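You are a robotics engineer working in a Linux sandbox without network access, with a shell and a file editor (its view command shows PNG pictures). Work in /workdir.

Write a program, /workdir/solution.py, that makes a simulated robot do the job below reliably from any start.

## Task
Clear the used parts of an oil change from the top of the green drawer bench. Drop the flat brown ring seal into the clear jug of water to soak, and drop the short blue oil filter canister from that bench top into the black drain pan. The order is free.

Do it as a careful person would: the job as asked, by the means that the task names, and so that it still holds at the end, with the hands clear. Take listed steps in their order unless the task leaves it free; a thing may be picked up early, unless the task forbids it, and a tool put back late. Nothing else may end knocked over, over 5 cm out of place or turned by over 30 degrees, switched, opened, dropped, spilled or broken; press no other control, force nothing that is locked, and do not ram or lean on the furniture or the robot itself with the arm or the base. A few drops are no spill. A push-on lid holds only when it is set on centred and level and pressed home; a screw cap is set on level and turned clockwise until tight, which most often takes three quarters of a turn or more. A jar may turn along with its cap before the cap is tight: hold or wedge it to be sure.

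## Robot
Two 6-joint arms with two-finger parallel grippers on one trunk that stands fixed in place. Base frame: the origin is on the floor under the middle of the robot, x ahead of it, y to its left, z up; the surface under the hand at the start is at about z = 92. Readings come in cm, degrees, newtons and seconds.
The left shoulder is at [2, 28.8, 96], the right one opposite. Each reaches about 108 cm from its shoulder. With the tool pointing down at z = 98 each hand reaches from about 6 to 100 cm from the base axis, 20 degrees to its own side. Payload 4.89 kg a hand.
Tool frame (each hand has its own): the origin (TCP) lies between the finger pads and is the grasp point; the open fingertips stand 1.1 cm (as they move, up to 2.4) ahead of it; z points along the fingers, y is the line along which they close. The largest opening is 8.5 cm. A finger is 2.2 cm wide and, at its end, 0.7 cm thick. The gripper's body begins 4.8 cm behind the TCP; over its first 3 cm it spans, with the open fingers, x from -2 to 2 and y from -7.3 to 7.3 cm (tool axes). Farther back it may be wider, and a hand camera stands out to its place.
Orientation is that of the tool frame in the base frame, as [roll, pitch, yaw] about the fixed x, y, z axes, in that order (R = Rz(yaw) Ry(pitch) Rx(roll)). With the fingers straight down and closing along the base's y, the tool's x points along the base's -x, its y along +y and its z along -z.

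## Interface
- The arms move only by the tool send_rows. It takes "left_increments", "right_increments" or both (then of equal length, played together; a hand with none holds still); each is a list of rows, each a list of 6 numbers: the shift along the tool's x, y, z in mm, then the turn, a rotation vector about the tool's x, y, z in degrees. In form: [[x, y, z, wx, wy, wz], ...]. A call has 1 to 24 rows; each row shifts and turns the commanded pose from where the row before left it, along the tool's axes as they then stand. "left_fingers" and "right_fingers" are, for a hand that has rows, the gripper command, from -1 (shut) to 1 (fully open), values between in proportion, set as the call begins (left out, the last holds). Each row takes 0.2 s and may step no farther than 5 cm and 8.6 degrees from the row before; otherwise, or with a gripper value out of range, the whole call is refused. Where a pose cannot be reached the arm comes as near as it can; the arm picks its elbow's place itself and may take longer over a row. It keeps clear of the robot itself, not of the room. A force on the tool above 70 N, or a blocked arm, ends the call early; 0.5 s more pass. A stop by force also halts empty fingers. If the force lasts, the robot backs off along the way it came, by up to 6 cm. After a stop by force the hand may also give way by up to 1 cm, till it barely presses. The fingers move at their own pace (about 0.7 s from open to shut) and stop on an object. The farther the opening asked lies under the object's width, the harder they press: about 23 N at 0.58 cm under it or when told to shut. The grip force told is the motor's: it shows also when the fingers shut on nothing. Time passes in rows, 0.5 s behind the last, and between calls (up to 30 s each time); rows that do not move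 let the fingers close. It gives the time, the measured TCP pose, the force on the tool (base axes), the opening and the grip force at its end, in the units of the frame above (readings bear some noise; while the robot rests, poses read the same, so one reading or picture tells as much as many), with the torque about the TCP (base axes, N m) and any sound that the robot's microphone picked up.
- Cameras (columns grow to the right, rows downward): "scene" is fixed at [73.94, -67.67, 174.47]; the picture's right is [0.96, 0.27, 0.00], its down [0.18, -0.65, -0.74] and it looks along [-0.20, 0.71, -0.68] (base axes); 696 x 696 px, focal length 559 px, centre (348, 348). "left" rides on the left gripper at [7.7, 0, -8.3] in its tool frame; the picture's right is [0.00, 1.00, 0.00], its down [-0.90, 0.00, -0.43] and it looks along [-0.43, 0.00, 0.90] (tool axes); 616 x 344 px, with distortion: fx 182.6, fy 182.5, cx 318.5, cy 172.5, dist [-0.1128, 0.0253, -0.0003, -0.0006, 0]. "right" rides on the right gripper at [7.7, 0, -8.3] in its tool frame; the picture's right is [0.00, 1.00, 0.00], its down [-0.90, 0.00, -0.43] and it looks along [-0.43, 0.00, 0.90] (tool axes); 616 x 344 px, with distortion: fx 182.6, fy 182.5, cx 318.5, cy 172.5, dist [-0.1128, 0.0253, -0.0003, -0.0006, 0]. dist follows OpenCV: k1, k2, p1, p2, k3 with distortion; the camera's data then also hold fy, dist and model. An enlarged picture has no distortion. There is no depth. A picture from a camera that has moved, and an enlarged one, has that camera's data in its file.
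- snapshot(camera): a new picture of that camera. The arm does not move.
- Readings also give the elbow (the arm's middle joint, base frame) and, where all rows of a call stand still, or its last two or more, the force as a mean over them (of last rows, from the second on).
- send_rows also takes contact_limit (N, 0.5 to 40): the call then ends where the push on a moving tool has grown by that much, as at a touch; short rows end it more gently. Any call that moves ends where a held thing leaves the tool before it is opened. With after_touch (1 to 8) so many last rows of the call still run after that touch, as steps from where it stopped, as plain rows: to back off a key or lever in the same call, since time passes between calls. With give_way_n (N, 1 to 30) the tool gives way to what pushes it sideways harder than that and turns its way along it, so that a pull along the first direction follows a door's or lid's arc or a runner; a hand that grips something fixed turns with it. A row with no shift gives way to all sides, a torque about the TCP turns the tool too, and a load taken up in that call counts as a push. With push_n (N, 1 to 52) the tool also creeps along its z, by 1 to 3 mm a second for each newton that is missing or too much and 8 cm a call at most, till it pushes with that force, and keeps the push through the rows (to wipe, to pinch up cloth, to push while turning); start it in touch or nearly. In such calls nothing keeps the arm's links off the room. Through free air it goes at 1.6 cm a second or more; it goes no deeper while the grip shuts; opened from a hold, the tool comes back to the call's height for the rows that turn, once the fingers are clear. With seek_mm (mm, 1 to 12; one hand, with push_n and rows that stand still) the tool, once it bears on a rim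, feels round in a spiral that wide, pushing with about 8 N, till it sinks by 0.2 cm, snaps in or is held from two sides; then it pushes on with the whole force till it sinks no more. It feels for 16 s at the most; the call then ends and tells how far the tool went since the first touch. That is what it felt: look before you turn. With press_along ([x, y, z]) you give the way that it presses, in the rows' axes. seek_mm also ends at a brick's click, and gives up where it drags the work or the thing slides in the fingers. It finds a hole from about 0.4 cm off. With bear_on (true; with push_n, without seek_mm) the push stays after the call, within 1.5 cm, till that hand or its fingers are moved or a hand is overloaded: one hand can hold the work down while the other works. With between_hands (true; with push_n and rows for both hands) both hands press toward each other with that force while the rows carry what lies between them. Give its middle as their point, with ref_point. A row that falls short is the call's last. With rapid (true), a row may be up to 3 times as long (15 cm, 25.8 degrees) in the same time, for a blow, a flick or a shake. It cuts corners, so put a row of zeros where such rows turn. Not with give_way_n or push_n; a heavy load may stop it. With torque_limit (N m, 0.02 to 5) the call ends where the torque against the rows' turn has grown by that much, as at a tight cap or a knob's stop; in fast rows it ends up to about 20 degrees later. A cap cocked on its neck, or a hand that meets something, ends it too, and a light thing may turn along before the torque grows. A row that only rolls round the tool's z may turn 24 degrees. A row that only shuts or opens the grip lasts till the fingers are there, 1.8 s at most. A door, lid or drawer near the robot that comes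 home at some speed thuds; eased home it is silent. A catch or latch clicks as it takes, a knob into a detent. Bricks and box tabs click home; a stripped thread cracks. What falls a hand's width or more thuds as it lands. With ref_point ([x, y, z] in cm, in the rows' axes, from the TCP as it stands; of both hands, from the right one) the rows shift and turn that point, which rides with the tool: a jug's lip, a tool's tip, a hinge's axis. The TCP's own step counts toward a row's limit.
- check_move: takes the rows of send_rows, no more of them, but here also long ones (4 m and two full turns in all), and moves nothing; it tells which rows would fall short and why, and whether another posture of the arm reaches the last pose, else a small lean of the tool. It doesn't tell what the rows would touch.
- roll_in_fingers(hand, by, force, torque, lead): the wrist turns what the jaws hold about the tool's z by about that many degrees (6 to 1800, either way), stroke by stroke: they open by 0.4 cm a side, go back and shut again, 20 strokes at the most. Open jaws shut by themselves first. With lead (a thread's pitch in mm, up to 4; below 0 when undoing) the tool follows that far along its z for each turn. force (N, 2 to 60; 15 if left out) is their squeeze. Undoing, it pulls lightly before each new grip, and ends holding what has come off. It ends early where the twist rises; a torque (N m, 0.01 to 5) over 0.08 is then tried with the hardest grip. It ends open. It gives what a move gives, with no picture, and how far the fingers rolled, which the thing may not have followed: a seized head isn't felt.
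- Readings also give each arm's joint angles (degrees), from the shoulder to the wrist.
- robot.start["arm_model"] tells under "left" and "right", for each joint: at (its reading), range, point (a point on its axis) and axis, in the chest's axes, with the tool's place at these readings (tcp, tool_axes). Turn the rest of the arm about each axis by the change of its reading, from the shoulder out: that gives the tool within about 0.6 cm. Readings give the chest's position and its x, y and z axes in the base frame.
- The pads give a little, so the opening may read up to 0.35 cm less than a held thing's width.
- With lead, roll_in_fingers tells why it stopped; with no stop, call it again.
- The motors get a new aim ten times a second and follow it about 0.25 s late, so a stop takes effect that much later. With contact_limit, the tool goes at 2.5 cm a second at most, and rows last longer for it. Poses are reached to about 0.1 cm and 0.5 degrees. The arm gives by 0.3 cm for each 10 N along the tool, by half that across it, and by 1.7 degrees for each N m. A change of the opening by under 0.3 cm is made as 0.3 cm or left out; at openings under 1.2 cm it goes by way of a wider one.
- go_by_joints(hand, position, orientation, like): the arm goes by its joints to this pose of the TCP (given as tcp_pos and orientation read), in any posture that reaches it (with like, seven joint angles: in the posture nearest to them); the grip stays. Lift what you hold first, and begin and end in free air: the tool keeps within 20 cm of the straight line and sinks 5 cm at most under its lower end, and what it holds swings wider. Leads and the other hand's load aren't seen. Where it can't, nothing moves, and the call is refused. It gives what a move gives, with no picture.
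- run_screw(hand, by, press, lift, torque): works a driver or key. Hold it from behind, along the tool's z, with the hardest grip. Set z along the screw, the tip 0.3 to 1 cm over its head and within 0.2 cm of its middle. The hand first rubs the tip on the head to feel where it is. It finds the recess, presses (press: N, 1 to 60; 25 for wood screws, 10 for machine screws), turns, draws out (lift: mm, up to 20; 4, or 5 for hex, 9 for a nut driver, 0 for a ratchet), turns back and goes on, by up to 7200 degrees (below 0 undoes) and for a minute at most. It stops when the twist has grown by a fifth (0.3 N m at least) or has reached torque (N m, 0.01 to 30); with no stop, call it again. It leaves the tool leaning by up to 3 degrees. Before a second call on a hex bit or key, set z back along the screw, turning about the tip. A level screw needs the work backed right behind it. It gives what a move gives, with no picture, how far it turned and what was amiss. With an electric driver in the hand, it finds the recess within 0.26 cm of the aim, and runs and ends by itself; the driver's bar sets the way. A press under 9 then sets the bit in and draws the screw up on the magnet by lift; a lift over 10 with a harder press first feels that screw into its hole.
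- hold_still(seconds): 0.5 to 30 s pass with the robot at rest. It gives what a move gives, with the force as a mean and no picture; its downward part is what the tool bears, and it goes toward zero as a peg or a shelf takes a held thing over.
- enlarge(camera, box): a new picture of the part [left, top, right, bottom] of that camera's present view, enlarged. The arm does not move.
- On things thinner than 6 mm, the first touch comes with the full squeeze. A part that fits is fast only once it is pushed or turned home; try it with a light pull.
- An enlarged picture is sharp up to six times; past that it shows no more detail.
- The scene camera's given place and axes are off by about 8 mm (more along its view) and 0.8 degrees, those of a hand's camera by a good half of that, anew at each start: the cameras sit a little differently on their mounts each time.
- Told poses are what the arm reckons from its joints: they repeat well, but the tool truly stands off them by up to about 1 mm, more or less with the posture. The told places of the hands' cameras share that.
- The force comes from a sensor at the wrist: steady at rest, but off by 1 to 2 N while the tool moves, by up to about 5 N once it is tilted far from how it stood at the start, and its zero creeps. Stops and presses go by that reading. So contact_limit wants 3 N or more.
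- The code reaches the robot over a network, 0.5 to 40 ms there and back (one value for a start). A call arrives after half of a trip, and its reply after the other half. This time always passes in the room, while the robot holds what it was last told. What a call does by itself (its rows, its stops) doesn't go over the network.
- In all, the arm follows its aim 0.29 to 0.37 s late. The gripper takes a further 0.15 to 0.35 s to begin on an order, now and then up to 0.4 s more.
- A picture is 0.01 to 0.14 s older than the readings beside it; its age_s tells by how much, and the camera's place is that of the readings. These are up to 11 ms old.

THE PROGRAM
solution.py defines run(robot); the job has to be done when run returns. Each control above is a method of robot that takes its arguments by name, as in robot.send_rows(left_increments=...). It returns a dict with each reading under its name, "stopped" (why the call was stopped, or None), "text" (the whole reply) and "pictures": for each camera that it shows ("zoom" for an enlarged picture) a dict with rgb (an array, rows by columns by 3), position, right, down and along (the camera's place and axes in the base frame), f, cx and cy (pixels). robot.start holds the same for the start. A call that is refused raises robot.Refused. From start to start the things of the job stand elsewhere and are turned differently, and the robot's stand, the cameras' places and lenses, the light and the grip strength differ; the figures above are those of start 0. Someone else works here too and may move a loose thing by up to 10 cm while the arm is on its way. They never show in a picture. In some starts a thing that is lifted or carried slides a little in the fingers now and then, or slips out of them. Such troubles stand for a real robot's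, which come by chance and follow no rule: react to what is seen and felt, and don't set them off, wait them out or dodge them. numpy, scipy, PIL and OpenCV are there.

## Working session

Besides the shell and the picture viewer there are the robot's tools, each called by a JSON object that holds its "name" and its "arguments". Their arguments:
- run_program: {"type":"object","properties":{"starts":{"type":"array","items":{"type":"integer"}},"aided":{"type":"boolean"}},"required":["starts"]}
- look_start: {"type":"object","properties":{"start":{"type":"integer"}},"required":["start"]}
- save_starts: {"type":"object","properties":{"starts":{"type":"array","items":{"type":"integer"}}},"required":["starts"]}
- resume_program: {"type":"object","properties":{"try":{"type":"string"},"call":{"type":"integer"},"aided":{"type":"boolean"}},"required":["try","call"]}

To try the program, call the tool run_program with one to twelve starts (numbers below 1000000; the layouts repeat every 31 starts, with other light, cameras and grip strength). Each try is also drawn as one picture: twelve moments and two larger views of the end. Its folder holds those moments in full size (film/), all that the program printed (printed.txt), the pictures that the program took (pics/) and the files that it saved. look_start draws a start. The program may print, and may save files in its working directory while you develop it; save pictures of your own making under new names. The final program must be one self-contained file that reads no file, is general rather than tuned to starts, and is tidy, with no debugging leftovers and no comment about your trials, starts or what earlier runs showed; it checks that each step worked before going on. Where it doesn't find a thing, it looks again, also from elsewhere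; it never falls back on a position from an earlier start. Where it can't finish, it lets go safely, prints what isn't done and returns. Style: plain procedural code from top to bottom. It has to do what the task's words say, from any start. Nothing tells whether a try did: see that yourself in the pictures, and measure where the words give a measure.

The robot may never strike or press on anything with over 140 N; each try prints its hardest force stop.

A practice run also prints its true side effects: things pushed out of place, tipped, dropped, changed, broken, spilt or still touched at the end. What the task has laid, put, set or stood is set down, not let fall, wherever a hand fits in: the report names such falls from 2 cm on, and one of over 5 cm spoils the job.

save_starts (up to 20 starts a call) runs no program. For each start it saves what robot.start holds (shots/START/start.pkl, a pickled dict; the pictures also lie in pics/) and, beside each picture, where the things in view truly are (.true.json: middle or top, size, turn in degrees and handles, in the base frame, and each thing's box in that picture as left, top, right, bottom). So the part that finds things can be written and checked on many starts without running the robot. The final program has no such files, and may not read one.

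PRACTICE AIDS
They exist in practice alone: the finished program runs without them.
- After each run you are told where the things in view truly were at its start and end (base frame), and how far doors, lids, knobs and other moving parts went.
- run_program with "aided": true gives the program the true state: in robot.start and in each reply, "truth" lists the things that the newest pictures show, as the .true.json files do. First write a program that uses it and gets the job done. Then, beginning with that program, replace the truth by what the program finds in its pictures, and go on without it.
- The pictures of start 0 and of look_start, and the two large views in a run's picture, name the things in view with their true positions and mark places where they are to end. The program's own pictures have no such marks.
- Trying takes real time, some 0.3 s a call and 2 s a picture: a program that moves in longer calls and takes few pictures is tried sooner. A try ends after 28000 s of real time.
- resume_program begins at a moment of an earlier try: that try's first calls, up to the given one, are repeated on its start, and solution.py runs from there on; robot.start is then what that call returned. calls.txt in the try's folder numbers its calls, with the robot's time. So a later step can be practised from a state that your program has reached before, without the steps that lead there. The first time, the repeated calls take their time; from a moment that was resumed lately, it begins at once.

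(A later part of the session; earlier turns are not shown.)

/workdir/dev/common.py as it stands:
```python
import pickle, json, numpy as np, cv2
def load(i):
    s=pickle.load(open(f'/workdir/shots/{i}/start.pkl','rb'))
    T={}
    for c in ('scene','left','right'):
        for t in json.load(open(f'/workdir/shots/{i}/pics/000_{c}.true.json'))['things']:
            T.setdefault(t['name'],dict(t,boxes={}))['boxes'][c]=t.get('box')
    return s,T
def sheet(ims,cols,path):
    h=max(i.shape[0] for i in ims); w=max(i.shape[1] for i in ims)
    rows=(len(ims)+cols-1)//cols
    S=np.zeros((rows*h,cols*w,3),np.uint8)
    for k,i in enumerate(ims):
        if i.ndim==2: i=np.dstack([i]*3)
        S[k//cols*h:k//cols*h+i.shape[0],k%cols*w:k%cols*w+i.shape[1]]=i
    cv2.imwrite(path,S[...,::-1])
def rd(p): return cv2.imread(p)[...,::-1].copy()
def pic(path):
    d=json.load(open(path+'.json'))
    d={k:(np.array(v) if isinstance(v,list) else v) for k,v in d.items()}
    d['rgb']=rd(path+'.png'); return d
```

{"name": "run_program", "arguments": {"starts": [24,25,26,27,28,29,30], "aided": true}}

```text
start 24: the program ran to its end; ended at 8 s after 9 calls; force stops 0; side effects: none; picture: runs/007_start24/film.png
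truly, at the start (base frame, cm): shaft seal middle [41.0, -13.6, 92.3], turned -141.0 degrees; top-up jug middle [56.7, 20.4, 99.2], turned 178.0 degrees; spin-on oil filter middle [98.9, 4.2, 96.7], turned 120.0 degrees; drain pan middle [60.8, -48.1, 95.8], turned -83.0 degrees
truly, at the end (base frame, cm): shaft seal middle [41.0, -13.6, 92.3], turned -141.0 degrees; top-up jug middle [56.7, 20.4, 99.2], turned 178.0 degrees; spin-on oil filter middle [98.9, 4.2, 96.7], turned 120.0 degrees; drain pan middle [60.8, -48.1, 95.8], turned -83.0 degrees; white grease can middle [83.9, 24.5, 103.7], turned -83.0 degrees; contact spray can middle [84.2, 1.4, 104.7], turned -104.0 degrees; engine piston middle [85.1, 12.3, 95.2], turned -99.0 degrees; engine piston middle [84.5, 33.6, 95.2], turned -90.0 degrees

start 25: the program ran to its end; ended at 8 s after 9 calls; force stops 0; side effects: none; picture: runs/007_start25/film.png
truly, at the start (base frame, cm): shaft seal middle [57.5, -0.9, 92.3], turned -178.0 degrees; top-up jug middle [48.3, 23.0, 99.2], turned -20.0 degrees; spin-on oil filter middle [72.8, 0.6, 96.7], turned -163.0 degrees; drain pan middle [64.6, -38.2, 95.8], turned 32.0 degrees
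truly, at the end (base frame, cm): shaft seal middle [57.5, -0.9, 92.3], turned -178.0 degrees; top-up jug middle [48.3, 23.0, 99.2], turned -20.0 degrees; spin-on oil filter middle [72.8, 0.6, 96.7], turned -163.0 degrees; drain pan middle [64.6, -38.2, 95.8], turned 32.0 degrees

start 26: the program ran to its end; ended at 8 s after 9 calls; force stops 0; side effects: none; picture: runs/007_start26/film.png
truly, at the start (base frame, cm): shaft seal middle [49.5, -8.2, 92.3], turned 159.0 degrees; top-up jug middle [56.9, 7.6, 99.2], turned -73.0 degrees; spin-on oil filter middle [94.4, -15.1, 96.7], turned 145.0 degrees; drain pan middle [52.5, -34.5, 95.8], turned 155.0 degrees
truly, at the end (base frame, cm): shaft seal middle [49.5, -8.2, 92.3], turned 159.0 degrees; top-up jug middle [56.9, 7.6, 99.2], turned -73.0 degrees; spin-on oil filter middle [94.4, -15.1, 96.7], turned 145.0 degrees; drain pan middle [52.5, -34.5, 95.8], turned 155.0 degrees; contact spray can middle [79.2, 1.4, 104.7], turned -104.0 degrees; white grease can middle [78.9, 24.6, 103.7], turned -83.0 degrees; engine piston middle [80.1, 12.4, 95.2], turned -99.0 degrees; engine piston middle [79.5, 33.7, 95.2], turned -90.0 degrees

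start 27: the program ran to its end; ended at 8 s after 9 calls; force stops 0; side effects: none; picture: runs/007_start27/film.png
truly, at the start (base frame, cm): shaft seal middle [56.3, 13.9, 92.3], turned -152.0 degrees; top-up jug middle [62.8, 44.8, 99.2], turned -133.0 degrees; spin-on oil filter middle [84.6, 5.4, 96.7], turned -13.0 degrees; drain pan middle [60.1, -8.2, 95.8], turned 34.0 degrees
truly, at the end (base frame, cm): shaft seal middle [56.3, 13.9, 92.3], turned -152.0 degrees; top-up jug middle [62.8, 44.8, 99.2], turned -133.0 degrees; spin-on oil filter middle [84.6, 5.4, 96.7], turned -13.0 degrees; drain pan middle [60.1, -8.2, 95.8], turned 34.0 degrees; white grease can middle [97.0, 40.1, 103.7], turned -83.0 degrees; engine piston middle [97.6, 49.2, 95.2], turned -90.0 degrees

start 28: the program ran to its end; ended at 8 s after 9 calls; force stops 0; side effects: none; picture: runs/007_start28/film.png
truly, at the start (base frame, cm): shaft seal middle [45.9, 15.8, 92.3], turned 110.0 degrees; top-up jug middle [54.3, 33.3, 99.2], turned -26.0 degrees; spin-on oil filter middle [71.8, 23.9, 96.7], turned -177.0 degrees; drain pan middle [52.8, -36.2, 95.8], turned -24.0 degrees
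truly, at the end (base frame, cm): shaft seal middle [45.9, 15.8, 92.3], turned 110.0 degrees; top-up jug middle [54.3, 33.3, 99.2], turned -26.0 degrees; spin-on oil filter middle [71.8, 23.9, 96.7], turned -177.0 degrees; drain pan middle [52.8, -36.2, 95.8], turned -24.0 degrees; white grease can middle [83.9, 42.0, 103.7], turned -83.0 degrees; contact spray can middle [84.2, 18.8, 104.7], turned -104.0 degrees; engine piston middle [85.1, 29.8, 95.2], turned -99.0 degrees; engine piston middle [84.5, 51.1, 95.2], turned -90.0 degrees

start 29: the program ran to its end; ended at 9 s after 9 calls; force stops 0; side effects: none; picture: runs/007_start29/film.png
truly, at the start (base frame, cm): shaft seal middle [49.2, 23.5, 92.3], turned -164.0 degrees; top-up jug middle [45.9, 38.9, 99.2], turned -59.0 degrees; spin-on oil filter middle [74.3, 17.6, 96.7], turned 3.0 degrees; drain pan middle [54.6, -12.0, 95.8], turned 169.0 degrees
truly, at the end (base frame, cm): shaft seal middle [49.2, 23.5, 92.3], turned -164.0 degrees; top-up jug middle [45.9, 38.9, 99.2], turned -59.0 degrees; spin-on oil filter middle [74.3, 17.6, 96.7], turned 3.0 degrees; drain pan middle [54.6, -12.0, 95.8], turned 169.0 degrees; white grease can middle [83.4, 40.1, 103.7], turned -83.0 degrees

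start 30: the program ran to its end; ended at 8 s after 9 calls; force stops 0; side effects: none; picture: runs/007_start30/film.png
truly, at the start (base frame, cm): shaft seal middle [38.6, -5.8, 92.3], turned -59.0 degrees; top-up jug middle [64.9, 20.3, 99.2], turned 23.0 degrees; spin-on oil filter middle [85.8, -3.5, 96.7], turned -36.0 degrees; drain pan middle [69.9, -39.4, 95.8], turned -92.0 degrees
truly, at the end (base frame, cm): shaft seal middle [38.6, -5.8, 92.3], turned -59.0 degrees; top-up jug middle [64.9, 20.3, 99.2], turned 23.0 degrees; spin-on oil filter middle [85.8, -3.5, 96.7], turned -36.0 degrees; drain pan middle [69.9, -39.4, 95.8], turned -92.0 degrees; white grease can middle [92.1, 30.1, 103.7], turned -83.0 degrees; contact spray can middle [92.4, 7.0, 104.7], turned -104.0 degrees; engine piston middle [93.2, 17.9, 95.2], turned -99.0 degrees; engine piston middle [92.7, 39.2, 95.2], turned -90.0 degrees
```

```bash
cd /workdir/dev; cat >> common.py <<'E'
import glob
def data(i):
    return pickle.load(open(glob.glob(f'/workdir/runs/00[567]_start{i}/data.pkl')[0],'rb'))
def alltruth(D):
    out={}
    for t in D['start']['truth']+[t for s in D['shots'] for t in s[4]]:
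        out[(t['name'],t['yaw'] if 'piston' in t['name'] else 0)]=t
    return out
E
python3 -c "
from common import *
rel={}
for i in range(31):
    T=alltruth(data(i))
    w=T.get(('white grease can',0))
    if w is None: print(i,'no white',[k for k in T if 'spanner' not in k[0]]); continue
    for k,t in T.items():
        if k[0] not in ('shaft seal','top-up jug','spin-on oil filter','drain pan'):
            rel.setdefault(k,[]).append(np.array(t['centre'])-[w['centre'][0],w['centre'][1],0]); rel[k+('size',)]=[t['size']]
    print(i,w['centre'][:2],sorted(set(t['centre'][0] for k,t in T.items() if 'spanner' in k[0]))[:1],end='; ')
print()
for k,v in rel.items():
    if 'spanner' not in k[0]: print(k,len(v),np.mean(v,0).round(2),np.std(v,0).round(2))
ims=[]
for i in (2,24):
    D=data(i)
    ims+=[s[2]['rgb'] for s in D['shots']]
sheet(ims,3,'a.png')
"
```

```text
0 [78.9, 46.8] [99.9]; 1 [83.9, 23.9] [105.0]; 2 [89.8, 30.1] [94.9]; 3 [85.6, 35.1] [99.9]; 4 [75.3, 40.1] [100.0]; 5 [83.9, 41.5] [104.9]; 6 [73.9, 42.9] [95.0]; 7 [83.9, 44.7] [105.0]; 8 [73.9, 27.5] [94.9]; 9 [78.9, 48.8] [100.0]; 10 [78.9, 26.0] [100.0]; 11 [90.7, 30.1] [94.9]; 12 [78.9, 43.3] [100.0]; 13 [73.9, 33.8] [94.9]; 14 [83.9, 34.5] [104.9]; 15 [78.9, 27.7] [100.0]; 16 [89.7, 35.1] [100.0]; 17 [75.6, 30.1] [99.9]; 18 [78.9, 47.2] [100.0]; 19 [78.9, 51.9] [99.9]; 20 [73.9, 41.2] [95.0]; 21 [83.9, 39.2] [105.0]; 22 [78.9, 48.0] [100.0]; 23 [95.2, 30.1] [100.0]; 24 [83.9, 24.5] [105.0]; 25 [87.0, 35.1] [94.9]; 26 [78.9, 24.6] [100.0]; 27 [97.0, 40.1] [105.0]; 28 [83.9, 42.0] [104.9]; 29 [83.4, 40.1] [94.9]; 30 [92.1, 30.1] [99.9]; 
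('white grease can', 0) 31 [  0.    0.  103.7] [0. 0. 0.]
('white grease can', 0, 'size') 1 [ 6.4  6.1 23.5] [0. 0. 0.]
('sealed antifreeze bottle', 0) 21 [ -0.19 -80.49 103.  ] [0.03 0.03 0.  ]
('sealed antifreeze bottle', 0, 'size') 1 [10.  6. 22.] [0. 0. 0.]
('contact spray can', 0) 31 [  0.31 -23.13 104.7 ] [0.03 0.05 0.  ]
('contact spray can', 0, 'size') 1 [ 6.4  6.1 25.5] [0. 0. 0.]
('engine piston', -102.0) 23 [  1.39 -57.48  95.2 ] [0.03 0.04 0.  ]
('engine piston', -102.0, 'size') 1 [8.  8.  6.4] [0. 0. 0.]
('engine piston', -99.0) 28 [  1.19 -12.18  95.2 ] [0.03 0.04 0.  ]
('engine piston', -99.0, 'size') 1 [8.  8.  6.4] [0. 0. 0.]
('engine piston', -90.0) 25 [ 0.6   9.12 95.2 ] [0.02 0.04 0.  ]
('engine piston', -90.0, 'size') 1 [8.  8.  6.4] [0. 0. 0.]
('engine piston', -79.0) 17 [  1.31 -45.18  95.2 ] [0.02 0.04 0.  ]
('engine piston', -79.0, 'size') 1 [8.  8.  6.4] [0. 0. 0.]
```

View /workdir/dev/a.png

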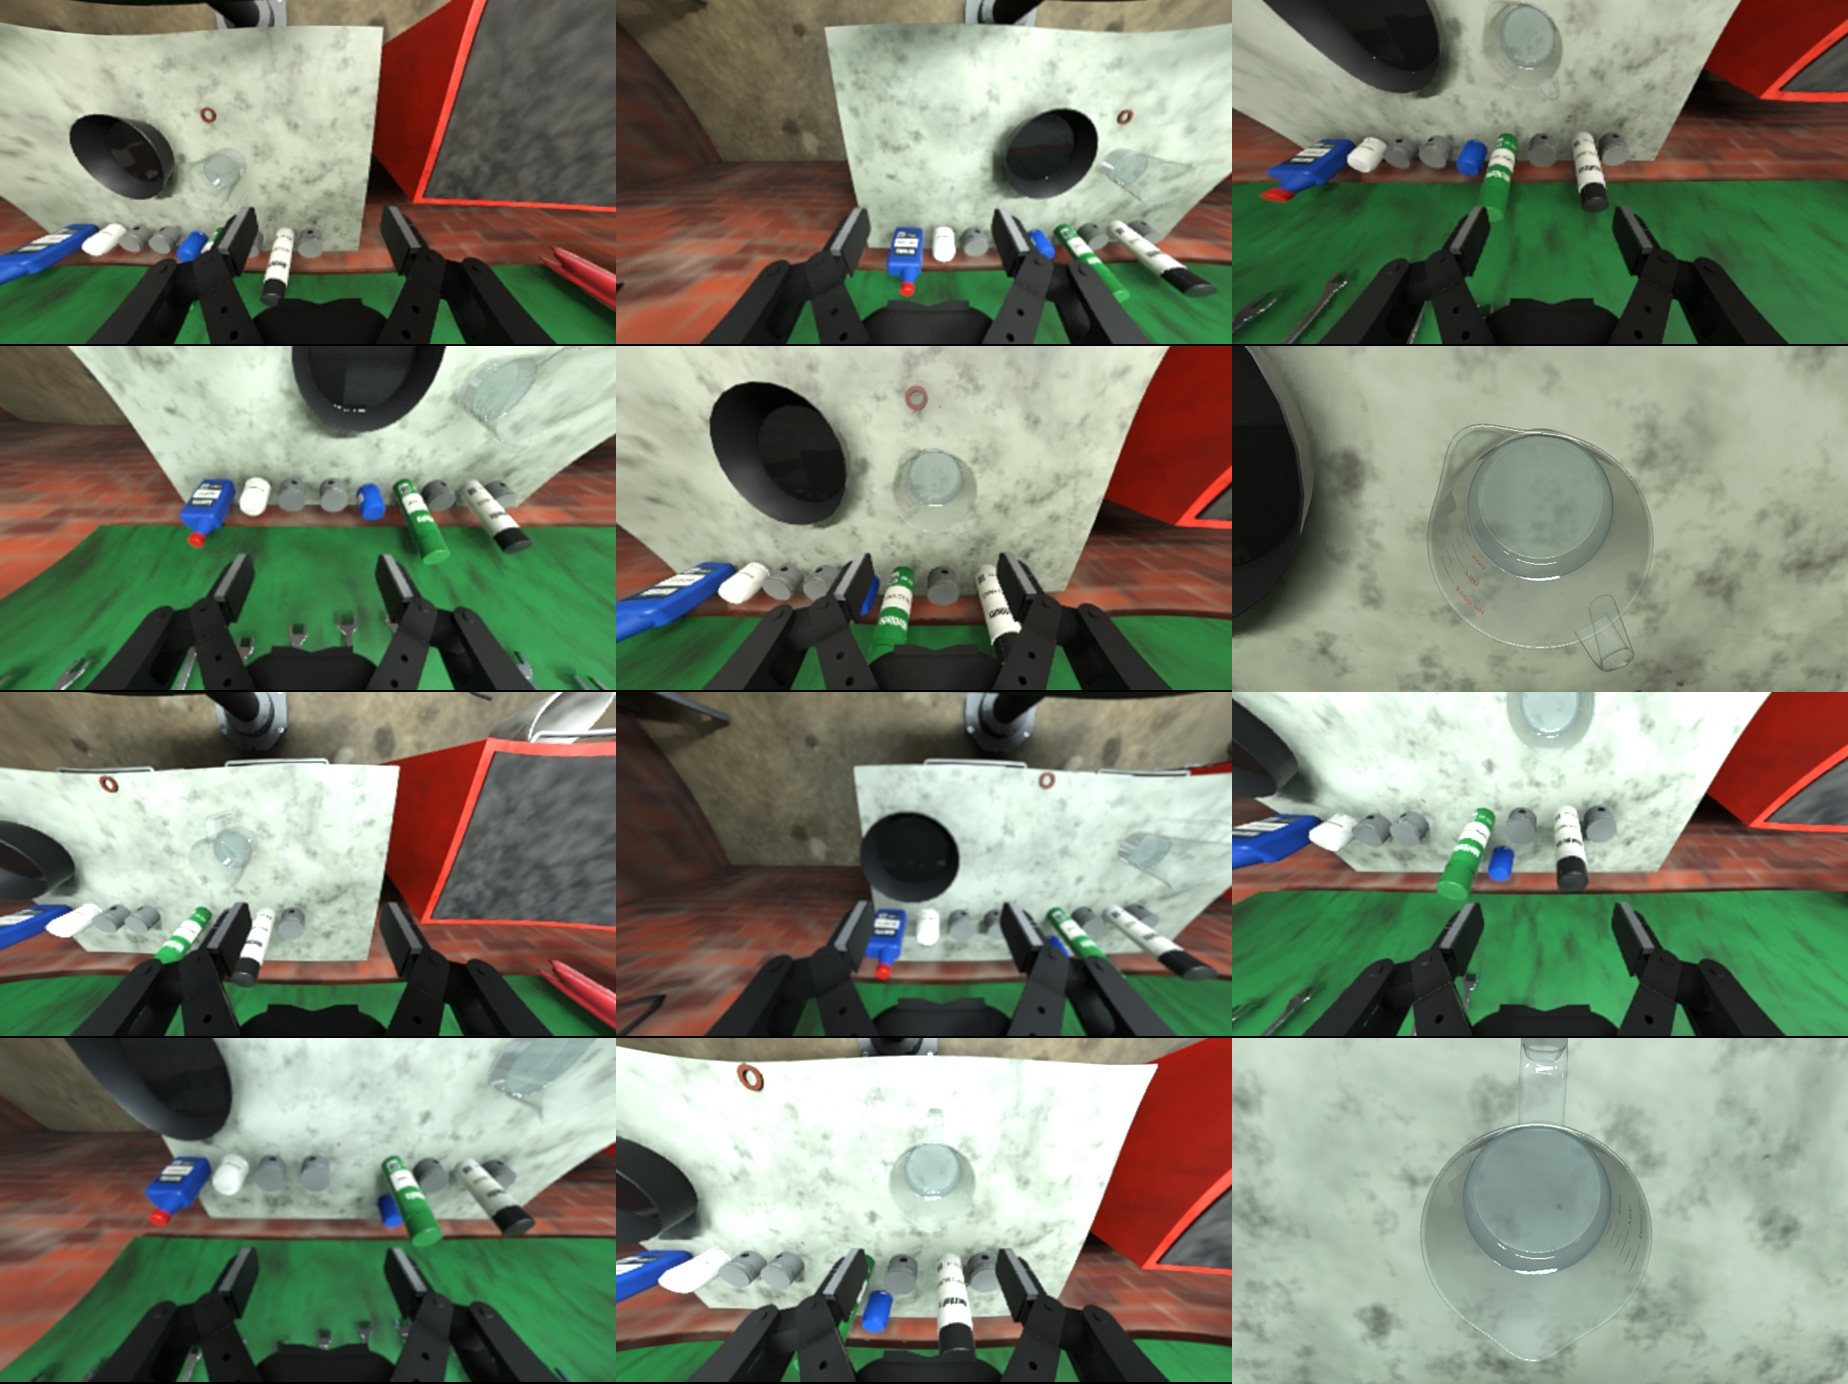

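```bash
cd /workdir/dev; cat > geo.py <<'E'
from common import *
def project(pic,P):
    d=np.asarray(P,float)-pic['position'];z=d@pic['along'];z=np.where(z>1e-3,z,np.nan)
    x,y=d@pic['right']/z,d@pic['down']/z
    if 'dist' in pic:
        k1,k2,p1,p2,k3=pic['dist'];r2=x*x+y*y;k=1+r2*(k1+r2*(k2+r2*k3))
        x,y=x*k+2*p1*x*y+p2*(r2+2*x*x),y*k+p1*(r2+2*y*y)+2*p2*x*y
    return np.stack([pic['cx']+pic['f']*x,pic['cy']+pic.get('fy',pic['f'])*y],-1)
def warp(pic,P,im=None):
    uv=np.nan_to_num(project(pic,P)-0.5,nan=-99).astype(np.float32)
    return cv2.remap(pic['rgb'] if im is None else im,uv[...,0],uv[...,1],cv2.INTER_LINEAR)
E
python3 -c "
from geo import *
for i in (2,0,24,11,7):
    D=data(i); T=alltruth(D); sp=min(t['centre'][0] for k,t in T.items() if 'spanner' in k[0])
    L,R=D['shots'][2][2],D['shots'][3][2]
    res=[]
    for name,zs in (('brick',(95,101)),('board',(112,120))):
        sc=[]
        for x in np.arange(sp-4,sp+14,0.5):
            Y,Z=np.meshgrid(np.arange(-40,40,.25),np.arange(*zs,.25)); P=np.dstack([Y*0+x,Y,Z])
            a,b=[warp(p,P).astype(np.float32) for p in (L,R)]
            if name=='brick': m=(a[...,0]>1.25*a[...,1])&(b[...,0]>1.25*b[...,1])
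            else: m=(a[...,1]>1.4*a[...,0])&(b[...,1]>1.4*b[...,0])
            a,b=[np.log(c.sum(2)+10) for c in (a,b)]; a,b=[c-cv2.GaussianBlur(c,(0,0),6) for c in (a,b)]
            m=cv2.erode(m.astype(np.uint8),np.ones((5,21)))>0
            sc.append((np.corrcoef(a[m],b[m])[0,1] if m.sum()>200 else -1,x-sp))
        res.append((name,np.round(max(sc),2)))
    print(i,sp,res)
ims=[]
for i in (2,24):
    D=data(i)
    Y,X=np.meshgrid(np.arange(90,-90,-.25),np.arange(120,20,-.25)); P=np.dstack([X,Y,X*0+92])
    for p in (D['shots'][2][2],D['start']['pictures']['scene']):
        im=warp(p,P)
        for x in range(20,121,5): cv2.line(im,(0,int((120-x)*4)),(40 if x%10 else 720,int((120-x)*4)),(255,255,0),1); cv2.putText(im,str(x),(0,int((120-x)*4)),0,.4,(255,255,255))
        ims.append(im)
sheet(ims,2,'a.png')
"
```

```text
2 94.9 [('brick', array([0.8, 6. ])), ('board', array([0.18, 3.5 ]))]
0 99.9 [('brick', array([0.83, 3.  ])), ('board', array([0.52, 2.  ]))]
24 105.0 [('brick', array([0.97, 4.5 ])), ('board', array([0.41, 1.5 ]))]
11 94.9 [('brick', array([0.8, 6. ])), ('board', array([ 0.28, -4.  ]))]
7 105.0 [('brick', array([0.95, 9.  ])), ('board', array([0.35, 1.  ]))]
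```

View /workdir/dev/a.png

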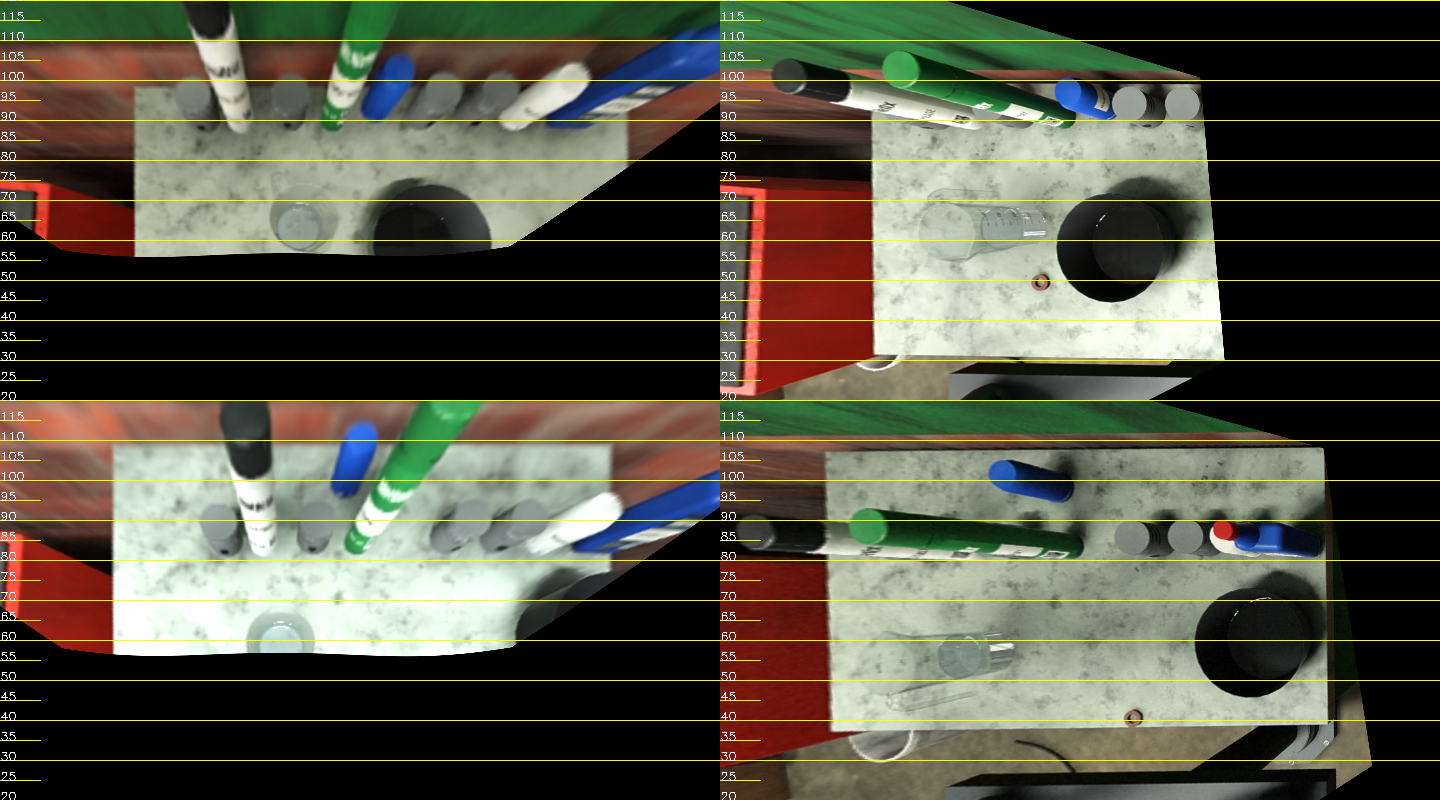

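```bash
cd /workdir/dev; cat > p1_head.py <<'E'
"""Drop the ring seal into the jug of water and the blue oil filter into the drain pan.

Lengths are in cm and angles in degrees, all in the base frame. A hand's pose is
[x, y, z, yaw, tilt, roll]: with all angles zero the fingers point down and the hand's camera
is on the robot's side; tilt turns about the line along which the fingers close.
"""
import cv2
import numpy as np
from scipy import ndimage
from scipy.spatial.transform import Rotation

BENCH_Z = 92.0
HANDS = ("left", "right")
SIDE = {"left": 1, "right": -1}
UP = np.array([0.0, 0.0, 1.0])

E
cat > p3_plan.py <<'E'
# ---------------------------------------------------------------- the arm and what it may touch

UPPER_ARM, FOREARM, WRIST_ASIDE, WRIST_LINK, TOOL_LENGTH = 42.5, 39.2, 13.4, 10.0, 24.2
OPEN = 8.5


def tool_axes(poses):
    """Rotation matrices of the tool for one pose or many."""
    poses = np.asarray(poses, float)
    angles = np.stack([poses[..., 3], poses[..., 5], -poses[..., 4]], -1)
    return Rotation.from_euler("ZXY", angles, degrees=True).as_matrix() * [-1, 1, -1]


def tip_ahead(opening):
    """How far the fingertips stand ahead of the TCP at this opening."""
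    return float(np.interp(opening, [0, 2.1, 4.25, 5.5, 6.85, OPEN], [2.4, 2.4, 2.25, 2.0, 1.7, 1.1]))


def gripper_balls(opening):
    """The gripper as balls [x, y, z, radius] in the tool frame."""
    half, tip = opening / 2, tip_ahead(opening)
    balls = [[0, 0, -10.5, 4.1], [0, 0, -14, 4.1], [0, 0, -17.5, 4.1], [0, 0, -21, 4.1],
             [0, 0, -25.7, 4.3], [8.4, 0, -9.4, 2.0], [5.5, 0, -10.5, 1.5],
             [-4.4, 0, -9.2, 2.3], [-4.4, 0, -11.8, 2.3]]
    for side in (-1, 1):
        balls += [[x, side * (half + 0.4), tip - z, 0.5] for x in (-0.65, 0.65) for z in (0.5, 1.6, 2.7)]
        balls += [[0, side * (half + 1.2), tip - 4.4, 1.5], [0, side * (half / 2 + 3.4), tip - 6.2, 1.8],
                  [0, side * (half / 4 + 4.4), -8.0, 1.8], [0, side * (half / 2 + 0.8), tip - 7.4, 2.0]]
    return np.array(balls)


def arm_balls(base, hand, poses, tool_balls):
    """Balls that cover the arm at each pose, and how far the arm stays from its limits (cm)."""
    side, axes = SIDE[hand], tool_axes(poses)
    wrist = poses[:, :3] - TOOL_LENGTH * axes[:, :, 2]
    out = wrist - base
    span = np.hypot(out[:, 0], out[:, 1])
    heading = np.arctan2(out[:, 1], out[:, 0]) + side * np.arcsin(np.minimum(WRIST_ASIDE / span, 1))
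    ahead = np.stack([np.cos(heading), np.sin(heading), 0 * heading], -1)
    inward = side * np.cross(ahead, UP)
    link = np.cross(axes[:, :, 2], -side * inward)
    link /= np.linalg.norm(link, axis=1, keepdims=True)
    cuff = wrist - WRIST_LINK * link - WRIST_ASIDE * inward
    along, rise = ((cuff - base) * ahead).sum(1), cuff[:, 2] - base[2]
    stretch = np.hypot(along, rise)
    bend = np.arccos(np.clip((stretch**2 - UPPER_ARM**2 - FOREARM**2) / (2 * UPPER_ARM * FOREARM), -1, 1))
    lean = np.arctan2(along, rise) - np.arctan2(FOREARM * np.sin(bend), UPPER_ARM + FOREARM * np.cos(bend))
    elbow = base + UPPER_ARM * (np.sin(lean)[:, None] * ahead + np.cos(lean)[:, None] * UP)
    twist = np.degrees(np.arctan2((axes[:, :, 1] * link).sum(1), (axes[:, :, 0] * link).sum(1))) % 360 - 180
    twist = -twist + 360 * np.round((poses[:, 3] - np.degrees(heading) + twist) / 360)
    slack = np.minimum.reduce([UPPER_ARM + FOREARM - 0.5 - stretch, stretch - 22, span - WRIST_ASIDE - 8,
                               (171 - np.abs(twist)) / 2])
    links = [(base + (elbow - base) * t + 13.8 * inward, 5.3) for t in (0.6, 0.75, 0.9)]
    links += [(elbow + t * inward, 6.0) for t in (2.5, 8.5, 14.5)]
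    links += [(elbow + (cuff - elbow) * t + 0.7 * inward, 4.2) for t in np.linspace(0.12, 0.9, 8)]
    links += [(cuff + t * inward, 4.4) for t in (-1.5, 2.5, 6.5, 10)]
    links += [(wrist - t * link, 4.4) for t in (0, 4, 8, 11.5)]
    centres = poses[:, None, :3] + np.einsum("nij,mj->nmi", axes, tool_balls[:, :3])
    centres = np.concatenate([centres, np.stack([centre for centre, _ in links], 1)], 1)
    return centres.astype(np.float32), np.r_[tool_balls[:, 3], [radius for _, radius in links]], slack


def room_left(job, hand, poses, tool_balls, ignore=None):
    """For each pose: the gap to the nearest thing or the wall, and the slack to the arm's limits."""
    centres, radii, slack = arm_balls(job["base"][hand], hand, np.atleast_2d(poses), tool_balls)
    x, y, height = centres[..., 0], centres[..., 1], centres[..., 2] - np.float32(BENCH_Z)
    normal, offset = job["wall"]
    hung = np.interp(height, [6, 8, 28, 31], [0, 1.2, 1.2, 4.0])
    gap = offset - x * normal[0] - y * normal[1] - hung
    gap = np.minimum(gap, height + 3.0)
    for name, x0, y0, inner, outer, top in obstacles(job):
        if name != ignore:
            distance = np.sqrt((x - np.float32(x0))**2 + (y - np.float32(y0))**2)
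            beside, above = np.maximum(distance - outer, inner - distance), height - top
            outside = np.sqrt(np.maximum(beside, 0)**2 + np.maximum(above, 0)**2)
            gap = np.minimum(gap, outside + np.minimum(np.maximum(beside, above), 0))
    return (gap - radii).min(1), slack


def unease(gap, slack):
    """A cost that grows as a pose comes near to things or to the arm's limits."""
    return (np.maximum(4.0 - gap, 0)**2 + 60 * np.maximum(1.0 - gap, 0)
            + np.maximum(2.0 - slack, 0)**2 + 200 * np.maximum(-slack, 0))


def travel(steps):
    """The length of steps between poses, with turns counted as the way of the hand's rim."""
    return np.sqrt((steps[..., :3]**2).sum(-1) + ((0.2 * steps[..., 3:])**2).sum(-1))


def plan_path(job, hand, start, goal, tool_balls, carrying=False):
    """A roomy way from start to goal over three waypoints: (poses, smallest gap, cost)."""
    random = np.random.default_rng(0)
    anchors = np.array([start, (start + goal) / 2, goal])
    spread = np.tile([7.0, 7.0, 5.0, 14.0, 0.0 if carrying else 8.0, 0.0], (3, 1))
    tries = []
    for height in (0, 11, 15, 20, 25, 30, 35):
        for back in (0, 0.6, 1.2):
            via = anchors.copy()
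            via[:, 2] = np.maximum(via[:, 2], BENCH_Z + height)
            inward = job["base"][hand][:2] - via[:, :2]
            far = np.linalg.norm(inward, axis=1, keepdims=True)
            via[:, :2] += inward / far * (far > 70) * back * (via[:, 2:3] - anchors[:, 2:3])
            tries.append(via)
    tries = np.array(tries)
    share = (np.arange(12)[:, None] + 0.5) / 12
    for _ in range(6):
        paths = np.concatenate([np.tile(start, (len(tries), 1, 1)), tries, np.tile(goal, (len(tries), 1, 1))], 1)
        steps = np.diff(paths, axis=1)
        poses = paths[:, :-1, None] + steps[:, :, None] * share
        cost = unease(*room_left(job, hand, poses.reshape(-1, 6), tool_balls)).reshape(poses.shape[:3])
        lengths = travel(steps)
        load = 0.06 * (poses[..., 2] - BENCH_Z) if carrying else 0.1 * np.maximum(BENCH_Z + 20 - poses[..., 2], 0)
        cost = ((1 + load + 2 * cost).mean(2) * lengths).sum(1) + 5 * cost.max((1, 2))
        order = np.argsort(cost)[:6]
        path, least = paths[order[0]], cost[order[0]]
        moved = spread * random.normal(size=(60, 3, 6)) * (random.random((60, 3, 1)) < 0.5)
        tries = np.concatenate([tries[order], np.tile(tries[order], (10, 1, 1)) + moved])
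        spread *= 0.75
    poses = np.concatenate([np.linspace(a, b, int(travel(b - a)) + 2) for a, b in zip(path, path[1:])])
    gap, slack = room_left(job, hand, poses, tool_balls)
    return path, (gap.min() if slack.min() > -0.3 else -np.inf), least


E
cat > t_feas.py <<'E'
from geo import *
import time
exec(open('p1_head.py').read()+open('p3_plan.py').read())
def world(i):
    T=alltruth(data(i%31)); w=np.array(T[('white grease can',0)]['centre'][:2]); sp=min(t['centre'][0] for k,t in T.items() if 'spanner' in k[0])
    j=T[('top-up jug',0)]; a=np.radians(j['yaw']); jc=np.array(j['centre'][:2])-1.55*np.array([np.cos(a),np.sin(a)])
    return dict(back=sp+3,jug=jc,jugyaw=j['yaw'],pan=np.array(T[('drain pan',0)]['centre'][:2]),filter=np.array(T[('spin-on oil filter',0)]['centre'][:2]),seal=np.array(T[('shaft seal',0)]['centre'][:2]),
      wcan=w,gcan=w+[.31,-23.13],bottle=w+[-.19,-80.49],pistons=[w+d for d in ([1.39,-57.48],[1.19,-12.18],[.6,9.12],[1.31,-45.18])],wfilter=w+[0.3,-68.3])
def obstacles(job):
    W=job['W']
    return [('jug',*W['jug'],-99,10.2,14.5),('pan',*W['pan'],9.5,12.5,7.6),('c',*W['wcan'],-99,3.2,23.5),('c',*W['gcan'],-99,3.2,25.5),('c',*W['bottle'],-99,5.5,22),('c',*W['wfilter'],-99,3.8,11.5)]+[('c',*p,-99,4,6.4) for p in W['pistons']]
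if __name__=='__main__':
  pickle.dump([world(i) for i in range(31)],open('worlds.pkl','wb'))
  for i in range(31):
    W=world(i); job=dict(W=W,base={'left':np.array([6,42,96.]),'right':np.array([6,-42,96.])},wall=(np.array([1,0]),W['back']))
    G=np.array([[*W['filter'],98.2,y,t,0] for y in range(-260,260,10) for t in range(-60,61,5)],float)
    out=[]
    for h in HANDS:
        gap,sl=room_left(job,h,G,gripper_balls(8.5))
        c=unease(gap,sl)+np.abs(G[:,4])*0.03+np.abs(G[:,3])*0.003; k=c.argmin()
        out.append('%s yaw %4d tilt %3d gap %4.1f slack %4.1f c %5.1f'%(h[0],G[k,3],G[k,4],gap[k],sl[k],c[k]))
    print(i,W['filter'],' | '.join(out))
E
python3 t_feas.py; cat > t_over.py <<'E'
from t_feas import *
P='../runs/004_start0/pics/'
ims=[]
for n,q,o in (('007',[55,0,112,0,0,0],8.5),('009',[55,0,112,90,0,0],8.5),('013',[55,0,112,90,0,0],4.25)):
    p=pic(P+n+'_zoom'); c,r,s=arm_balls(np.array([6,42,96.]),'left',np.array([q],float),gripper_balls(o))
    im=p['rgb'].copy(); im=(255*(im/255)**0.6).astype(np.uint8)
    for cc,rr in zip(c[0],r):
        uv=project(p,cc); z=(cc-p['position'])@p['along']
        cv2.circle(im,tuple(int(v) for v in uv),int(rr*p['f']/z),(255,255,0),1)
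    ims.append(cv2.resize(im,(600,600),interpolation=cv2.INTER_AREA))
sheet(ims,3,'a.png')
# kinematics against the readings
for i in (0,5):
    D=data(i)
    for tag,c,p,st,_ in D['shots'][:4]:
        R=Rotation.from_euler('xyz',st[c+'_orientation'],degrees=True).as_matrix()*[-1,1,-1]
        a=Rotation.from_matrix(R).as_euler('ZXY',degrees=True); q=np.array([[*st[c+'_tcp_pos'],a[0],-a[2],a[1]]])
        cen,r,s=arm_balls(np.array([6,42*SIDE[c],96.]),c,q,gripper_balls(8.5)[:0])
        print(q.round(2),cen[0,3].round(1),st[c+'_elbow'],st[c+'_joint angles'][-1])
for yaw in (-200,-170,-140,0,140,170,200): print(yaw,arm_balls(np.array([6,42,96.]),'left',np.array([[55,0,112,yaw,0,0.]]),gripper_balls(8.5))[2])
E
python3 t_over.py
```

```text
0 [93.2 24.4] l yaw   90 tilt -15 gap  1.0 slack  0.1 c  14.7 | r yaw   40 tilt  60 gap -4.5 slack -1.6 c 734.1
1 [73.9 10.2] l yaw  190 tilt  20 gap  3.1 slack  4.5 c   2.1 | r yaw  -50 tilt -10 gap  1.3 slack  1.8 c   7.8
2 [92.8 -3.7] l yaw   20 tilt  40 gap  1.0 slack  0.9 c  12.4 | r yaw   20 tilt  35 gap  1.6 slack  7.7 c   7.0
3 [63.  -1.5] l yaw    0 tilt   0 gap  8.1 slack 15.2 c   0.0 | r yaw    0 tilt   0 gap  8.1 slack 16.9 c   0.0
4 [ 92.3 -13.1] l yaw  -20 tilt  45 gap -0.5 slack  2.6 c 115.1 | r yaw  -10 tilt  15 gap  4.4 slack  2.9 c   0.5
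5 [73.9 20. ] l yaw    0 tilt  20 gap  4.0 slack 24.2 c   0.6 | r yaw    0 tilt  20 gap  4.0 slack  2.6 c   0.6
6 [53.6 17.5] l yaw    0 tilt   0 gap  6.3 slack 27.5 c   0.0 | r yaw    0 tilt   0 gap  6.3 slack 11.0 c   0.0
7 [96.6 -3.4] l yaw  180 tilt -40 gap  1.7 slack  1.1 c   7.8 | r yaw -180 tilt -30 gap  3.3 slack  1.4 c   2.4
8 [58.2 -1.1] l yaw    0 tilt   0 gap  5.0 slack 19.0 c   0.0 | r yaw    0 tilt   0 gap  5.0 slack 20.2 c   0.0
9 [91.  8.] l yaw  230 tilt -35 gap  2.8 slack  1.3 c   3.8 | r yaw  230 tilt -30 gap  3.5 slack  1.7 c   1.9
10 [ 96.1 -12.4] l yaw  -30 tilt  60 gap -3.0 slack  2.8 c 288.0 | r yaw  -10 tilt  30 gap  4.2 slack  4.5 c   0.9
11 [78.6 -9.2] l yaw    0 tilt  10 gap  8.0 slack  2.8 c   0.3 | r yaw    0 tilt   0 gap  8.1 slack  7.8 c   0.0
12 [94.7  5.2] l yaw  210 tilt -50 gap  0.0 slack  3.5 c  76.2 | r yaw  -10 tilt  50 gap  3.5 slack  2.1 c   1.8
13 [60.   7.9] l yaw    0 tilt   0 gap  4.7 slack 22.5 c   0.0 | r yaw    0 tilt   0 gap  4.7 slack 13.5 c   0.0
14 [75.2  0.6] l yaw    0 tilt   0 gap  5.4 slack  6.8 c   0.0 | r yaw    0 tilt   0 gap  5.4 slack  6.2 c   0.0
15 [76.9 -5.6] l yaw   30 tilt   5 gap  2.7 slack  3.4 c   1.9 | r yaw   70 tilt  20 gap  3.9 slack 14.3 c   0.8
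16 [79.9  2.7] l yaw    0 tilt   0 gap  5.4 slack  3.9 c   0.0 | r yaw    0 tilt   5 gap  5.8 slack  3.4 c   0.1
17 [71.4 -3. ] l yaw   20 tilt  10 gap  3.5 slack 10.8 c   0.6 | r yaw   20 tilt  10 gap  3.5 slack 15.6 c   0.6
18 [65.3 19.2] l yaw    0 tilt   0 gap  5.1 slack 22.8 c   0.0 | r yaw    0 tilt   0 gap  5.1 slack  2.5 c   0.0
19 [95.8 10.2] l yaw  220 tilt -50 gap  2.8 slack  2.5 c   3.7 | r yaw  220 tilt -40 gap  2.5 slack  0.2 c   7.4
20 [91.8 -3. ] l yaw  200 tilt -40 gap  1.6 slack  2.1 c   7.5 | r yaw  -20 tilt  30 gap  3.0 slack  3.0 c   1.9
21 [99.3 -7.7] l yaw  180 tilt -60 gap -1.6 slack -0.4 c 270.1 | r yaw -180 tilt -35 gap  2.7 slack  1.5 c   3.5
22 [84.3 14.7] l yaw  220 tilt -35 gap  2.4 slack 12.5 c   4.2 | r yaw  240 tilt -25 gap  3.6 slack  1.4 c   2.0
23 [84.2 -3.1] l yaw  -10 tilt  10 gap  7.1 slack  1.9 c   0.3 | r yaw    0 tilt   5 gap  7.2 slack  2.5 c   0.1
24 [98.9  4.2] l yaw -210 tilt -55 gap -1.4 slack  1.2 c 177.9 | r yaw   50 tilt  50 gap  1.8 slack  1.7 c   6.7
25 [72.8  0.6] l yaw    0 tilt   0 gap  8.1 slack  8.8 c   0.0 | r yaw    0 tilt   0 gap  8.1 slack  8.2 c   0.0
26 [ 94.4 -15.1] l yaw  -30 tilt  50 gap -3.4 slack  1.3 c 321.2 | r yaw    0 tilt  20 gap  4.1 slack  4.1 c   0.6
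27 [84.6  5.4] l yaw    0 tilt   5 gap  8.0 slack  3.2 c   0.1 | r yaw    0 tilt  15 gap  6.9 slack  2.0 c   0.4
28 [71.8 23.9] l yaw   20 tilt   0 gap  4.9 slack 18.5 c   0.1 | r yaw   20 tilt  20 gap  3.6 slack  2.9 c   0.8
29 [74.3 17.6] l yaw    0 tilt  25 gap  3.8 slack 25.1 c   0.8 | r yaw    0 tilt  25 gap  3.8 slack  5.6 c   0.8
30 [85.8 -3.5] l yaw    0 tilt  15 gap  4.3 slack  2.0 c   0.4 | r yaw    0 tilt  10 gap  4.0 slack  3.4 c   0.3
[[ 4.9980e+01  4.2030e+01  1.3199e+02  2.0000e-01 -0.0000e+00 -1.0000e-01]] [  3.9  38.7 138.4] [3.28, 40.41, 138.4] -17.6
[[ 5.006e+01 -4.196e+01  1.320e+02 -1.000e-01  0.000e+00  1.000e-01]] [  4.  -38.7 138.4] [3.42, -40.4, 138.4] -17.6
[[ 6.5920e+01  1.9870e+01  1.3197e+02 -1.6000e-01  2.1900e+01  9.0000e-02]] [ 13.   38.3 137.8] [13.29, 40.08, 137.8] 8.7
[[ 6.5880e+01 -1.9900e+01  1.3201e+02  2.0000e-02  2.2100e+01 -1.9000e-01]] [ 12.9 -38.3 137.8] [13.21, -40.11, 137.8] 8.8
[[ 50.    41.99 131.95   0.     0.     0.  ]] [  3.9  38.7 138.4] [3.3, 40.39, 138.4] -17.8
[[ 49.97 -42.07 131.97  -0.    -0.     0.  ]] [  3.9 -38.7 138.4] [3.32, -40.4, 138.41] -17.8
[[ 6.6000e+01  2.0030e+01  1.3209e+02 -4.0000e-02  2.1800e+01 -9.0000e-02]] [ 13.1  38.3 137.8] [13.41, 40.1, 137.8] 8.7
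[[ 6.6040e+01 -1.9980e+01  1.3197e+02  4.0000e-02  2.2100e+01  9.0000e-02]] [ 13.  -38.3 137.8] [13.3, -40.11, 137.82] 8.7
-200 [-8.80879651]
-170 [-23.80879651]
-140 [-38.80879651]
0 [14.57513097]
140 [-10.19120349]
170 [4.80879651]
200 [14.57513097]
```

View /workdir/dev/a.png

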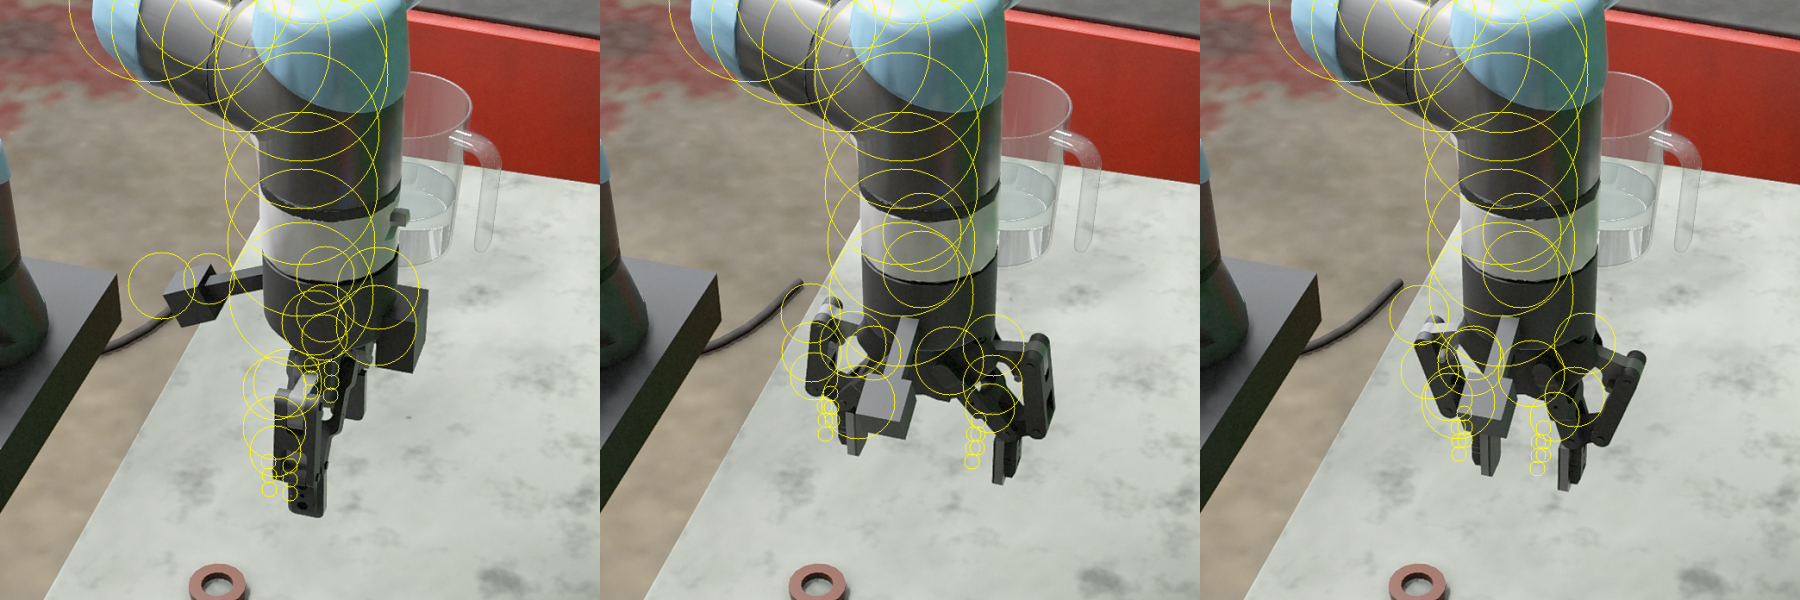

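```bash
cd /workdir/dev; python3 - <<'E'
s=open('p3_plan.py').read()
s=s.replace("twist = -twist + 360 * np.round((poses[:, 3] - np.degrees(heading) + twist) / 360)","twist += 360 * np.round((poses[:, 3] - np.degrees(heading) - twist) / 360)")
open('p3_plan.py','w').write(s)
s=open('t_over.py').read()
s=s.replace("uv=project(p,cc);","uv=project(p,cc)+[31,17];").replace("ims.append(cv2.resize(im,(600,600),interpolation=cv2.INTER_AREA))","ims.append(cv2.resize(im[250:650,150:560],None,fx=1.4,fy=1.4))")
s=s[:s.index('# kinem')]
open('t_over.py','w').write(s)
E
python3 t_feas.py | awk '{print}' | grep -v "r yaw    0 tilt   0"; python3 t_over.py
```

```text
0 [93.2 24.4] l yaw  -90 tilt  15 gap  1.0 slack  0.1 c  14.7 | r yaw   40 tilt  60 gap -4.5 slack -1.6 c 734.1
1 [73.9 10.2] l yaw -170 tilt  20 gap  3.1 slack  4.5 c   2.0 | r yaw  -50 tilt -10 gap  1.3 slack  1.8 c   7.8
2 [92.8 -3.7] l yaw   20 tilt  40 gap  1.0 slack  0.9 c  12.4 | r yaw   20 tilt  35 gap  1.6 slack  7.7 c   7.0
4 [ 92.3 -13.1] l yaw  -20 tilt  45 gap -0.5 slack  2.6 c 115.1 | r yaw  -10 tilt  15 gap  4.4 slack  2.9 c   0.5
5 [73.9 20. ] l yaw    0 tilt  20 gap  4.0 slack 24.2 c   0.6 | r yaw    0 tilt  20 gap  4.0 slack  2.6 c   0.6
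7 [96.6 -3.4] l yaw -180 tilt -40 gap  1.7 slack  1.1 c   7.8 | r yaw  180 tilt -30 gap  3.3 slack  1.4 c   2.4
9 [91.  8.] l yaw -130 tilt -35 gap  2.8 slack  1.3 c   3.5 | r yaw -130 tilt -30 gap  3.5 slack  1.7 c   1.6
10 [ 96.1 -12.4] l yaw  -30 tilt  60 gap -3.0 slack  2.8 c 288.0 | r yaw  -10 tilt  30 gap  4.2 slack  4.5 c   0.9
12 [94.7  5.2] l yaw -150 tilt -50 gap  0.0 slack  3.5 c  76.1 | r yaw -140 tilt -35 gap  3.5 slack  1.9 c   1.7
15 [76.9 -5.6] l yaw   30 tilt   5 gap  2.7 slack  3.4 c   1.9 | r yaw   70 tilt  20 gap  3.9 slack 14.3 c   0.8
16 [79.9  2.7] l yaw    0 tilt   0 gap  5.4 slack  3.9 c   0.0 | r yaw    0 tilt   5 gap  5.8 slack  3.4 c   0.1
17 [71.4 -3. ] l yaw   20 tilt  10 gap  3.5 slack 10.8 c   0.6 | r yaw   20 tilt  10 gap  3.5 slack 15.6 c   0.6
19 [95.8 10.2] l yaw -140 tilt -50 gap  2.8 slack  2.5 c   3.5 | r yaw -140 tilt -40 gap  2.5 slack  0.2 c   7.1
20 [91.8 -3. ] l yaw -160 tilt -40 gap  1.6 slack  2.1 c   7.4 | r yaw  -20 tilt  30 gap  3.0 slack  3.0 c   1.9
21 [99.3 -7.7] l yaw -180 tilt -60 gap -1.6 slack -0.4 c 270.1 | r yaw  180 tilt -35 gap  2.7 slack  1.5 c   3.5
22 [84.3 14.7] l yaw -140 tilt -35 gap  2.4 slack 12.5 c   3.9 | r yaw -120 tilt -25 gap  3.6 slack  1.4 c   1.6
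23 [84.2 -3.1] l yaw  -10 tilt  10 gap  7.1 slack  1.9 c   0.3 | r yaw    0 tilt   5 gap  7.2 slack  2.5 c   0.1
24 [98.9  4.2] l yaw  150 tilt -55 gap -1.4 slack  1.2 c 177.7 | r yaw   50 tilt  50 gap  1.8 slack  1.7 c   6.7
26 [ 94.4 -15.1] l yaw  -30 tilt  50 gap -3.4 slack  1.3 c 321.2 | r yaw    0 tilt  20 gap  4.1 slack  4.1 c   0.6
27 [84.6  5.4] l yaw    0 tilt   5 gap  8.0 slack  3.2 c   0.1 | r yaw    0 tilt  15 gap  6.9 slack  2.0 c   0.4
28 [71.8 23.9] l yaw   20 tilt   0 gap  4.9 slack 18.5 c   0.1 | r yaw   20 tilt  20 gap  3.6 slack  2.9 c   0.8
29 [74.3 17.6] l yaw    0 tilt  25 gap  3.8 slack 25.1 c   0.8 | r yaw    0 tilt  25 gap  3.8 slack  5.6 c   0.8
30 [85.8 -3.5] l yaw    0 tilt  15 gap  4.3 slack  2.0 c   0.4 | r yaw    0 tilt  10 gap  4.0 slack  3.4 c   0.3
```

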